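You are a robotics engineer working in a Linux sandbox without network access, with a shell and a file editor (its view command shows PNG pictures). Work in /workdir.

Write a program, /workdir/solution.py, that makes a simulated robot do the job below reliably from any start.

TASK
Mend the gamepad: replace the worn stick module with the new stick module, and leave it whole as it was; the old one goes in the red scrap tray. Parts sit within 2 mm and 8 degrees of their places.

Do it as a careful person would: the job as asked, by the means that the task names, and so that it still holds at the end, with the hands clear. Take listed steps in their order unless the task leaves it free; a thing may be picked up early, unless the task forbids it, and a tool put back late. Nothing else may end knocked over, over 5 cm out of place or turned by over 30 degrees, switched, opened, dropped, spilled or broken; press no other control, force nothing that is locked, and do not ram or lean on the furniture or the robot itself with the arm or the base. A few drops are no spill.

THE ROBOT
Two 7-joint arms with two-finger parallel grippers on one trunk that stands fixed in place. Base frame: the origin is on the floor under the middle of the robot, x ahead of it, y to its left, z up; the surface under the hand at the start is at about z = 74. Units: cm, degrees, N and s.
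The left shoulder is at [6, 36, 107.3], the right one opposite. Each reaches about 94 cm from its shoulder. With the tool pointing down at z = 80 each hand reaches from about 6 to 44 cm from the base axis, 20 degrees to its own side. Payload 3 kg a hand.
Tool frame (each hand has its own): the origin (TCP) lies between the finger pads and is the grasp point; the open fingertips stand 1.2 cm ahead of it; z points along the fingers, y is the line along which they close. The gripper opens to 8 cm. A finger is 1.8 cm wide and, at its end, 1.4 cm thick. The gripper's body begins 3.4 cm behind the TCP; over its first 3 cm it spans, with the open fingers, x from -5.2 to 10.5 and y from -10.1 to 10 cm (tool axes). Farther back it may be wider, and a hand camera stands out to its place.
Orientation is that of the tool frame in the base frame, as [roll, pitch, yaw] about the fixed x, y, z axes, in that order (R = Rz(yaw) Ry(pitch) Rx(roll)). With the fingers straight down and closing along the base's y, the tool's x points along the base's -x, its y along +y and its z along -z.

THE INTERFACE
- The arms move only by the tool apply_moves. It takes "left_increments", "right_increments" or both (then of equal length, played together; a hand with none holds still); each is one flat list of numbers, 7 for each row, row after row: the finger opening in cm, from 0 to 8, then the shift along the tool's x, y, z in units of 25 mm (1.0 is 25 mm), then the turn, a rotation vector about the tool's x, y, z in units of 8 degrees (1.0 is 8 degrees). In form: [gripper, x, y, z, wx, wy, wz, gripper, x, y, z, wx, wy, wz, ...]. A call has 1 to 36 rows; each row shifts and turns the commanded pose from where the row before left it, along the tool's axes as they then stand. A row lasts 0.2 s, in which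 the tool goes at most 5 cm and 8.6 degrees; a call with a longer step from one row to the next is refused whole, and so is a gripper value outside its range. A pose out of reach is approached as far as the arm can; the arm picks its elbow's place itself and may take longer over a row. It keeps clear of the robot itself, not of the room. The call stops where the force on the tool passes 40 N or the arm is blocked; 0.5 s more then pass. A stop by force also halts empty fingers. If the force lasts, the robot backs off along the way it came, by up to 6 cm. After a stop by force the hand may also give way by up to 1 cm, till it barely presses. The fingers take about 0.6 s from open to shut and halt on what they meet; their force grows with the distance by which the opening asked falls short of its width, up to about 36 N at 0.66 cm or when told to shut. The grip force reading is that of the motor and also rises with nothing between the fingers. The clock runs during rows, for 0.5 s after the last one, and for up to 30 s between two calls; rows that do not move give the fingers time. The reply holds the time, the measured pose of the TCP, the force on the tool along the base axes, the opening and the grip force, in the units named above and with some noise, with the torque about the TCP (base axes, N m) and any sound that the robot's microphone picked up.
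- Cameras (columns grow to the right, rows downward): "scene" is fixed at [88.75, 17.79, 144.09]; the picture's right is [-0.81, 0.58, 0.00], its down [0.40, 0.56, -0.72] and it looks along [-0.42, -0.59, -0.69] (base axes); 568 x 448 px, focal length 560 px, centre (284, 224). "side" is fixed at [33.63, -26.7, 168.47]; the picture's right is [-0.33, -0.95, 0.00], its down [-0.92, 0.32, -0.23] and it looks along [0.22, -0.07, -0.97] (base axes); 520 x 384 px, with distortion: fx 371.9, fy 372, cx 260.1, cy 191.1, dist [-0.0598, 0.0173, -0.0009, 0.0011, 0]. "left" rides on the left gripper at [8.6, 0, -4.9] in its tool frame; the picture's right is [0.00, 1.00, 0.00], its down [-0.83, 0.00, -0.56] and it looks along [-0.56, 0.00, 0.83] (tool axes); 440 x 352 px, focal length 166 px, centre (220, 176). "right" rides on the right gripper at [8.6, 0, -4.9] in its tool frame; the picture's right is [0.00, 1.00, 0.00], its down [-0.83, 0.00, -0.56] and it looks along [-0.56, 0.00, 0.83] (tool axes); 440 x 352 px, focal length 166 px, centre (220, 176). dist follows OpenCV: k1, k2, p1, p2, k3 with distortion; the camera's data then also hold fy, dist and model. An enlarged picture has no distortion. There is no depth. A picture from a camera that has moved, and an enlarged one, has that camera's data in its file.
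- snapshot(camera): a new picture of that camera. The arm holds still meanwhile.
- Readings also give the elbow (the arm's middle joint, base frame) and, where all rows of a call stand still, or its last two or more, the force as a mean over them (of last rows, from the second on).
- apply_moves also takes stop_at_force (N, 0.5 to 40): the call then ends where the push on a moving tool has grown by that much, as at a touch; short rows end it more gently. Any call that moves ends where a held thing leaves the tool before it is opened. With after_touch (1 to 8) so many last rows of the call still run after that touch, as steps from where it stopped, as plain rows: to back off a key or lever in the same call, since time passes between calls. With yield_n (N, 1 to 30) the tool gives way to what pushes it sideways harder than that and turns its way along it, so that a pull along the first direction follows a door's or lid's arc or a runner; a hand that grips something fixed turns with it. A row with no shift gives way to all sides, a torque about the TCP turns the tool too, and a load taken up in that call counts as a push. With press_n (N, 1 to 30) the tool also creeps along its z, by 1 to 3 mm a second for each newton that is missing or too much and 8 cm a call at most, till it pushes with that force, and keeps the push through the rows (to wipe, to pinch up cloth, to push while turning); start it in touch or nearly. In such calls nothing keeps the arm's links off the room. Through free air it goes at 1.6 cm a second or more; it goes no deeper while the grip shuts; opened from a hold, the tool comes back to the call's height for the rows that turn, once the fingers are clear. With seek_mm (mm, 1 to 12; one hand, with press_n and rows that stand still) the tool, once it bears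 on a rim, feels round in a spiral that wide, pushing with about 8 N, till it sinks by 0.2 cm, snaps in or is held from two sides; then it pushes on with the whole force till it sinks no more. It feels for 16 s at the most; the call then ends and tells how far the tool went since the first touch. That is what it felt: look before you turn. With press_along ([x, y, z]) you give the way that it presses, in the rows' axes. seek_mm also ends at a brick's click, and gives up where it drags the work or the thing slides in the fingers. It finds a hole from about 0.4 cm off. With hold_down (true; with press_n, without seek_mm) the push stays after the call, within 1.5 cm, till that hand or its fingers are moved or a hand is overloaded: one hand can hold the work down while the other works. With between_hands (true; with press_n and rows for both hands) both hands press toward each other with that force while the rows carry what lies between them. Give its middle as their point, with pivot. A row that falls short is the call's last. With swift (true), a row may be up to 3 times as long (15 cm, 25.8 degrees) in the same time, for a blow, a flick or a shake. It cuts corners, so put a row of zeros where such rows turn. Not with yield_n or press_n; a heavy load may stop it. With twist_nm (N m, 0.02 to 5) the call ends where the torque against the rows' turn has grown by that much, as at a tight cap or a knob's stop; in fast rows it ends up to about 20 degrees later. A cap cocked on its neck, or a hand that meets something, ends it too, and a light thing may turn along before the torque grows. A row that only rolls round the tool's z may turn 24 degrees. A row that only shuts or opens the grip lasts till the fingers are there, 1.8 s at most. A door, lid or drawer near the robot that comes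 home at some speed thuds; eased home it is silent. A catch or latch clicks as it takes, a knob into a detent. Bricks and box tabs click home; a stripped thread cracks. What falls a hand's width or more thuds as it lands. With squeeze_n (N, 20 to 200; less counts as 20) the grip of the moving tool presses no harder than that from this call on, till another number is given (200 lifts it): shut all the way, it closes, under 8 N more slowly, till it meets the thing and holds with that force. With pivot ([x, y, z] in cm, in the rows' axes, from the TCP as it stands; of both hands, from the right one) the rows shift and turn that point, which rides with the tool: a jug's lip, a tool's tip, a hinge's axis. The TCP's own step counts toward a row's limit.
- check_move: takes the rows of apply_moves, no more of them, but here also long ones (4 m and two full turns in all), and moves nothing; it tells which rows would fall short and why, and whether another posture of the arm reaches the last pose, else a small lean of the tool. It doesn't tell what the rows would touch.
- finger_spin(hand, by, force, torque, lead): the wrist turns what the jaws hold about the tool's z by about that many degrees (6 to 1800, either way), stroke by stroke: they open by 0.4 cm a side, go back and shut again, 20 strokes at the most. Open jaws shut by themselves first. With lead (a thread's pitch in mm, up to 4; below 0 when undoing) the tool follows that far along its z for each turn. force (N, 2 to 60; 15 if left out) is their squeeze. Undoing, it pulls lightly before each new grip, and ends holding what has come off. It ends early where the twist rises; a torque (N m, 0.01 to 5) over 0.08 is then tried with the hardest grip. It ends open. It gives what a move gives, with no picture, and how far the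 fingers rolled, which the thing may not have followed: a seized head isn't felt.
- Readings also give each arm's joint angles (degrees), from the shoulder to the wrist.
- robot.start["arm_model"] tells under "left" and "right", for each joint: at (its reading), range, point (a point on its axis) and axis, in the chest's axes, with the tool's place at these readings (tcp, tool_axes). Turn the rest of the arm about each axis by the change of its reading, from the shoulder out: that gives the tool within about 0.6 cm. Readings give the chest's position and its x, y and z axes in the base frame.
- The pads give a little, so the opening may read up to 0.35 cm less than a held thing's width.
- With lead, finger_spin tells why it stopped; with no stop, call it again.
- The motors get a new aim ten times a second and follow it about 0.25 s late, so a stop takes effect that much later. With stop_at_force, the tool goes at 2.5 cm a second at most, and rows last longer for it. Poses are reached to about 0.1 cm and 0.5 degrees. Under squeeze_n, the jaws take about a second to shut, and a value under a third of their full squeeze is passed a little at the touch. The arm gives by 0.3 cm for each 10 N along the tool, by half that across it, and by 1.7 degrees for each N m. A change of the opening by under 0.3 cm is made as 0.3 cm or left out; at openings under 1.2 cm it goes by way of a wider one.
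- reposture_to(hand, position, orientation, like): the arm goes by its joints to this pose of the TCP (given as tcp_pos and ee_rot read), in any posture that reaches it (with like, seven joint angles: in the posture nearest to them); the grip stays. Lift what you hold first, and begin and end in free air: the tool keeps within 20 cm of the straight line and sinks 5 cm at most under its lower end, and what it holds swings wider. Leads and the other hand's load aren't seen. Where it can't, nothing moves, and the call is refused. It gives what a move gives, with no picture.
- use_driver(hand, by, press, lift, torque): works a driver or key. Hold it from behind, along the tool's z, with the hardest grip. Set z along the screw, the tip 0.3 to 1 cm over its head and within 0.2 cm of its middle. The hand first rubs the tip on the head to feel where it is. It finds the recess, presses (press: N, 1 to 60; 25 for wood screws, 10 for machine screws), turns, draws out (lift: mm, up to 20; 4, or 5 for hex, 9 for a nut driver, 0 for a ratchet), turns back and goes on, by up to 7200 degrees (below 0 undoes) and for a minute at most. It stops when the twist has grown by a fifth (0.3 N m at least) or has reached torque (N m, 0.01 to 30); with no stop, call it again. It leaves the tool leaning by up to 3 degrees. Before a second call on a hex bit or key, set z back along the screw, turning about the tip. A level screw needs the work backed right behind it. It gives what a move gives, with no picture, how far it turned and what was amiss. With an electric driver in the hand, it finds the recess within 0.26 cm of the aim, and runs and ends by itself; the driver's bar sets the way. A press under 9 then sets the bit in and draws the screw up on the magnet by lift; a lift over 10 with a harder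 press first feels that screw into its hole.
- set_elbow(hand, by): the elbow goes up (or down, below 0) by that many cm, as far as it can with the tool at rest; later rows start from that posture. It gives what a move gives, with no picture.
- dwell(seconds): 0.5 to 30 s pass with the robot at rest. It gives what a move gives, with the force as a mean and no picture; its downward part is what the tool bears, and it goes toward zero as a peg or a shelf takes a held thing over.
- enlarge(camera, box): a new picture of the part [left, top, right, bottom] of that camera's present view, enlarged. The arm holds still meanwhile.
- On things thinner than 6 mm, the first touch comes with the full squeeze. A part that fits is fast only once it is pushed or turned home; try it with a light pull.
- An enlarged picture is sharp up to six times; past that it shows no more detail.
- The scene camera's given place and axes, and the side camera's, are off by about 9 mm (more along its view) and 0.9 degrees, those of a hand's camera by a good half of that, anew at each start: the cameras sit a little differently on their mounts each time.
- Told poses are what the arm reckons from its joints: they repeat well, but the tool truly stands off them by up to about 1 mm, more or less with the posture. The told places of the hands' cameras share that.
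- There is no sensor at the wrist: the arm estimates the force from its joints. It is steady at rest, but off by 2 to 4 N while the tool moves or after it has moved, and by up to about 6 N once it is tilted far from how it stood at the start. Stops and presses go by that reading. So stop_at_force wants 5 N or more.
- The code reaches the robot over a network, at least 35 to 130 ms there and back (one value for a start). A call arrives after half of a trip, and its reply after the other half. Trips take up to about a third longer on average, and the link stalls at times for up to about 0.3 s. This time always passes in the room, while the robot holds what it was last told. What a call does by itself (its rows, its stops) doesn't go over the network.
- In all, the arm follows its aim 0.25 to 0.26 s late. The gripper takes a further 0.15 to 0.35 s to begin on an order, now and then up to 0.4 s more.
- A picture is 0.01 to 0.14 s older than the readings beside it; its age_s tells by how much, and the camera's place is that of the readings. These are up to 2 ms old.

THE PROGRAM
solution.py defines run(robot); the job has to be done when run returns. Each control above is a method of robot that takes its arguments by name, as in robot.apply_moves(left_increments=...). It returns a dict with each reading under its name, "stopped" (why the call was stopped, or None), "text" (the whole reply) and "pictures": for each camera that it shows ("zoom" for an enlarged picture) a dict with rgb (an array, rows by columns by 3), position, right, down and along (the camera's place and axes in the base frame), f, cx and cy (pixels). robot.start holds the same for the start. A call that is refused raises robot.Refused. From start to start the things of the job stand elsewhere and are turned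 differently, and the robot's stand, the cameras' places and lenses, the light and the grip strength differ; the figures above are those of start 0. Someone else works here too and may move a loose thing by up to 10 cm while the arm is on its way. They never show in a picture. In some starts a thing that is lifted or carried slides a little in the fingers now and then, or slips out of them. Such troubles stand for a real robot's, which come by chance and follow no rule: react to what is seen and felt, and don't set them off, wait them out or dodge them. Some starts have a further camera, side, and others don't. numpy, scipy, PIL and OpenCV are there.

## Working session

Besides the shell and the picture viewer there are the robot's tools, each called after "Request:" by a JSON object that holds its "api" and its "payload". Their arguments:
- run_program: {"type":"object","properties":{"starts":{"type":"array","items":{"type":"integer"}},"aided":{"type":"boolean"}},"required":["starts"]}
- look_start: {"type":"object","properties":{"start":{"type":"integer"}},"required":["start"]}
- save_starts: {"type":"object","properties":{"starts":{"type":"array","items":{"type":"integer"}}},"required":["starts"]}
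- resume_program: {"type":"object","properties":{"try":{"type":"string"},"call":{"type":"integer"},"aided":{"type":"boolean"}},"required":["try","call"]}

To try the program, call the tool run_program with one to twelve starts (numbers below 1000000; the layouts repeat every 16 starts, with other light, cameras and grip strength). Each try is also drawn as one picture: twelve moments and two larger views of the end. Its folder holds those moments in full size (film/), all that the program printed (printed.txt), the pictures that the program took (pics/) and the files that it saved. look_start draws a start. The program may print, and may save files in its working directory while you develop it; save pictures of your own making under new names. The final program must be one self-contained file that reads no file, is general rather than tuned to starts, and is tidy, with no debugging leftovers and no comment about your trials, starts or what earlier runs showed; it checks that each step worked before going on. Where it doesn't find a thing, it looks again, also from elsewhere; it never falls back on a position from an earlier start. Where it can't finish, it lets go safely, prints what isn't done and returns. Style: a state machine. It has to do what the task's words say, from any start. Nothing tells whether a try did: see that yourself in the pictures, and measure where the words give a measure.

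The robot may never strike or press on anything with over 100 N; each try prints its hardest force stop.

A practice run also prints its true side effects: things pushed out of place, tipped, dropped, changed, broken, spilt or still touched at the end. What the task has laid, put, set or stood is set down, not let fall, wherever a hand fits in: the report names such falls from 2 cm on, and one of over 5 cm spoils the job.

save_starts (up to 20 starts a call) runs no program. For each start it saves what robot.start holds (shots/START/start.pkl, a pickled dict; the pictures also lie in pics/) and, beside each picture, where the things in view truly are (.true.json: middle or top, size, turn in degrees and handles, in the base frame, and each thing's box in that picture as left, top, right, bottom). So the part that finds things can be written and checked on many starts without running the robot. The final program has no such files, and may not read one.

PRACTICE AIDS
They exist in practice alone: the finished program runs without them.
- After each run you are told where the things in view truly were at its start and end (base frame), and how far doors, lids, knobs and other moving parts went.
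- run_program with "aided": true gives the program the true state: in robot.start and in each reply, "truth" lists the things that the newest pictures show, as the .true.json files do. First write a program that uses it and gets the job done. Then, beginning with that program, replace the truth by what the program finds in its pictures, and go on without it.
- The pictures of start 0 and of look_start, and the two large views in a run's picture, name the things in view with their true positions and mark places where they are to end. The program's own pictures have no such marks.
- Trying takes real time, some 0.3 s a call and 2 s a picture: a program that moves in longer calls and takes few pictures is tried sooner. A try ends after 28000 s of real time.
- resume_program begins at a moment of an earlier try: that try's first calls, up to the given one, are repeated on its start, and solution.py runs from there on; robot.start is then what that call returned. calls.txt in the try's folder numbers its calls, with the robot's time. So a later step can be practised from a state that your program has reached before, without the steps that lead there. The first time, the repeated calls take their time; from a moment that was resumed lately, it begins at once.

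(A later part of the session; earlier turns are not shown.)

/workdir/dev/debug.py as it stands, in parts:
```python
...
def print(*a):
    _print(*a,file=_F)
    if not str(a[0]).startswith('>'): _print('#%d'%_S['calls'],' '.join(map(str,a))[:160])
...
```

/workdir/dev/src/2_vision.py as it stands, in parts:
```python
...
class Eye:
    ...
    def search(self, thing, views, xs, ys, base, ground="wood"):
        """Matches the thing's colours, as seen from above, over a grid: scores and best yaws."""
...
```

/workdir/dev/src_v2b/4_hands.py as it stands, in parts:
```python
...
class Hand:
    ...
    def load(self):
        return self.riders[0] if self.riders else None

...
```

```bash
cd /workdir && sed -n 26,33p runs/116_start139/log.txt | cut -c1-250; sed -n 112,126p runs/116_start139/calls.txt; echo; for r in runs/1[01]*_start*/log.txt; do python - "$r" <<'E'
import sys,re
r=sys.argv[1]
for l in open(r):
    m=re.search(r'f\d+ (fit|HAND) (right cap|left cap|direction disc) \((\S+) (\S+) (\S+) y(\S+) t\S+\) d \[(.*?)\].* T\[.*?\] y(\S+) t',l)
    if m:
        e=(float(m[8])-float(m[6])+180)%360-180
        d=[float(x) for x in m[7].split()]
        if abs(e)>6: print(r[5:17],m[1],m[2],'yaw err %.0f'%e,d)
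E
done | awk '!s[$1 $3 $4]++' | head -70
```

```text
> take_off right cap #94 t135 elb 18
   f14 fit gamepad (45.78 -30.31 74.03 y-89.4 t0.0) d [-0.02 -0.03  0.  ] [0. 0. 0.] facep 1.00 direc 1.00 gamep 0.65 left  1.00 right 0.92 all 0.93 T[0. 0. 1.] y-90.0 t0 
   #110 r [44.88, -32.22, 79.42] [-179.8, 0.0, -89.3] F [1.0, -0.9, 0.1] w 1.76 E [ 21 -34 136]  {} heard: pop
> park right cap #113 t163 elb 15
   f15 HAND right cap (44.87 -32.16 79.04 y-89.4 t0.1) d [-0.01  0.    0.  ] [-0.   0.1  0. ] right 1.00 all 1.00 T[-0.1 -0.   0. ] y-90.0 t0 
   f16 fit right cap (44.75 -42.84 74.03 y-44.4 t0.0) d [-0.04 -0.3   0.  ] [0. 0. 0.] right 1.00 all 1.00 T[0.1 0.  0. ] y-55.0 t0 
> take_stock right cap #123 t178 elb 15
> take_off left cap #134 t191 elb 15
112 162.0 s reposture_to
113 163.4 s apply_moves
114 164.4 s dwell
115 164.4 s enlarge
116 166.8 s apply_moves
117 167.7 s reposture_to
118 170.0 s apply_moves
119 172.8 s apply_moves
120 175.1 s apply_moves
121 176.5 s apply_moves
122 177.5 s dwell
123 177.6 s enlarge
124 180.3 s apply_moves
125 181.4 s apply_moves
126 182.5 s reposture_to

104_start100 fit left cap yaw err -15 [-0.0, 0.0, 0.0]
105_start104 fit direction disc yaw err 138 [0.04, 0.02, 0.0]
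105_start105 fit direction disc yaw err -72 [-0.0, -0.01, 0.0]
105_start105 fit left cap yaw err 15 [-0.0, -0.01, 0.0]
105_start106 fit right cap yaw err -34 [-0.02, 0.0, 0.0]
105_start109 fit direction disc yaw err -38 [-0.04, -0.02, 0.0]
105_start109 HAND left cap yaw err 17 [-0.1, 0.0, 0.0]
105_start109 HAND right cap yaw err -14 [-0.23, 0.01, 0.0]
105_start111 fit right cap yaw err -68 [-0.04, 0.04, 0.0]
105_start113 fit left cap yaw err 70 [-0.0, -0.01, 0.0]
105_start114 fit right cap yaw err -55 [0.09, 0.09, 0.0]
105_start114 fit direction disc yaw err -136 [0.02, 0.0, 0.0]
105_start115 fit left cap yaw err -45 [-0.03, 0.02, 0.0]
106_start115 fit left cap yaw err -45 [0.0, 0.08, 0.0]
107_start115 fit right cap yaw err 46 [0.02, 0.01, 0.0]
107_start115 fit left cap yaw err -45 [0.03, 0.07, 0.0]
108_start105 fit right cap yaw err 62 [-0.01, -0.04, 0.0]
108_start105 fit direction disc yaw err -77 [0.01, 0.01, 0.0]
108_start106 fit direction disc yaw err 167 [0.19, 0.01, 0.0]
108_start108 fit left cap yaw err 8 [-0.07, -0.01, 0.0]
108_start110 fit direction disc yaw err 89 [-0.02, -0.01, 0.0]
108_start116 fit direction disc yaw err -37 [-0.01, -0.02, 0.0]
108_start117 HAND direction disc yaw err -25 [0.02, 0.01, -0.0]
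108_start117 fit right cap yaw err 52 [-0.01, -0.01, 0.0]
108_start122 fit left cap yaw err 12 [0.01, -0.02, 0.0]
109_start108 fit left cap yaw err 8 [-0.05, -0.03, 0.0]
111_start124 fit right cap yaw err 108 [0.0, -0.0, 0.0]
111_start127 fit right cap yaw err -28 [0.06, 0.02, 0.0]
111_start127 fit left cap yaw err -11 [0.14, 0.04, 0.0]
111_start127 HAND direction disc yaw err 24 [0.05, -0.0, -0.0]
111_start128 fit right cap yaw err 43 [-0.03, -0.02, 0.0]
111_start129 fit direction disc yaw err 57 [0.01, -0.05, 0.0]
111_start134 fit right cap yaw err 161 [0.01, -0.01, 0.0]
113_start132 fit left cap yaw err -45 [-0.0, 0.0, 0.0]
114_start126 fit direction disc yaw err 45 [0.01, -0.01, 0.0]
116_start139 fit right cap yaw err -11 [-0.04, -0.3, 0.0]
116_start139 HAND direction disc yaw err -7 [1.21, 1.09, 1.07]
```

```bash
cd /workdir && f=$(ls shots/*/pics/*scene.true.json | head -1); python - "$f" <<'E'
import json,sys
d=json.load(open(sys.argv[1]))
d=d if isinstance(d,list) else d.get('things',d)
for t in d:
    if any(k in t['name'] for k in ('cap','disc','module','faceplate')): print(t)
E
python - <<'E'
import re,glob
n=0;big=[]
for r in sorted(glob.glob('/workdir/runs/*/log.txt')):
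    txt=open(r).read()
    if 'FAULT' in txt or int(r.split('/')[3][:3])<60: continue
    state=None; last={}
    for l in txt.split('\n'):
        if l.startswith('>'): state=l.split()[1]
        m=re.search(r'f\d+ (fit|HAND) (right cap|left cap|direction disc) \((\S+) (\S+) (\S+) y(\S+) t\S+\) d \[(.*?)\].* T\[(.*?)\] y(\S+) t',l)
        if m:
            try: e=(float(m[9])-float(m[6])+180)%360-180
            except: continue
            d=[float(x) for x in m[7].split()]
            pos=(float(m[3]),float(m[4]))
            pe,pp,ps=last.get(m[2],(0,pos,None))
            n+=1
            if abs(e-pe)>4: print(r.split('/')[3],state,m[1],m[2],'yaw jump %.0f'%(e-pe),'d',d,'moved %.1f'%(((pos[0]-pp[0])**2+(pos[1]-pp[1])**2)**.5),'prev',ps)
            last[m[2]]=(e,pos,state)
print(n)
E
```

```text
{'name': 'stick module', 'centre': [60.9, -18.2, 76.0], 'size': [2.0, 2.0, 2.8], 'yaw': -112.0, 'tilt': 0, 'foot_top_z': [74.6, 77.4], 'box': [284, 335, 301, 354]}
{'name': 'faceplate', 'centre': [50.5, -27.1, 76.8], 'size': [13.6, 5.4, 1.3], 'yaw': -104.0, 'tilt': 0, 'foot_top_z': [76.2, 77.5], 'box': [282, 236, 345, 306]}
{'name': 'thumb cap', 'centre': [50.0, -25.0, 78.1], 'size': [2.1, 2.1, 1.7], 'yaw': -104.0, 'tilt': 0, 'foot_top_z': [77.2, 78.9], 'box': [316, 262, 329, 279]}
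{'name': 'thumb cap', 'centre': [49.1, -28.7, 78.1], 'size': [2.1, 2.1, 1.7], 'yaw': -104.0, 'tilt': 0, 'foot_top_z': [77.2, 78.9], 'box': [306, 246, 319, 262]}
{'name': 'direction disc', 'centre': [52.2, -22.6, 77.7], 'size': [2.4, 2.4, 0.9], 'yaw': -104.0, 'tilt': 0, 'foot_top_z': [77.2, 78.1], 'box': [314, 280, 330, 296]}
062_start49 seek fit left cap yaw jump 5 d [0.47, 0.48, 0.0] moved 0.7 prev seek
066_start49 fit HAND direction disc yaw jump -19 d [0.01, 0.03, 0.0] moved 7.8 prev take_up
070_start71 take_up fit left cap yaw jump -178 d [0.01, 0.0, 0.0] moved 0.0 prev None
076_start1001 park fit left cap yaw jump -15 d [-0.04, -0.05, 0.0] moved 9.2 prev park
078_start1001 take_up fit right cap yaw jump -160 d [-0.04, 0.01, 0.0] moved 33.2 prev take_up
080_start1001 seek fit left cap yaw jump -15 d [-0.0, 0.0, 0.0] moved 0.0 prev None
099_start94 fit HAND direction disc yaw jump -23 d [0.05, -0.01, -0.0] moved 13.0 prev take_up
104_start1001 seek fit left cap yaw jump -15 d [-0.0, 0.0, 0.0] moved 0.0 prev None
106_start115 take_stock fit left cap yaw jump -45 d [0.0, 0.08, 0.0] moved 0.0 prev None
106_start115 take_stock fit left cap yaw jump 46 d [0.02, -0.28, 0.0] moved 9.3 prev take_stock
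107_start115 take_stock fit right cap yaw jump 46 d [0.02, 0.01, 0.0] moved 0.0 prev None
107_start115 take_stock fit right cap yaw jump -46 d [0.28, 0.04, 0.0] moved 9.7 prev take_stock
107_start115 take_stock fit left cap yaw jump -45 d [0.03, 0.07, 0.0] moved 0.0 prev None
107_start115 take_stock fit left cap yaw jump 46 d [0.05, -0.31, 0.0] moved 9.3 prev take_stock
109_start108 seek fit left cap yaw jump 8 d [-0.05, -0.03, 0.0] moved 0.0 prev None
113_start132 seek fit left cap yaw jump -45 d [-0.0, 0.0, 0.0] moved 0.1 prev seek
113_start132 take_up fit left cap yaw jump 45 d [-0.01, 0.03, 0.0] moved 0.0 prev seek
114_start126 take_up fit direction disc yaw jump 45 d [0.01, -0.01, 0.0] moved 0.0 prev None
116_start139 park fit right cap yaw jump -10 d [-0.04, -0.3, 0.0] moved 10.7 prev park
116_start139 park HAND direction disc yaw jump -6 d [1.21, 1.09, 1.07] moved 2.3 prev park
116_start139 park HAND direction disc yaw jump 5 d [0.22, 0.22, -0.31] moved 2.3 prev park
1020
```

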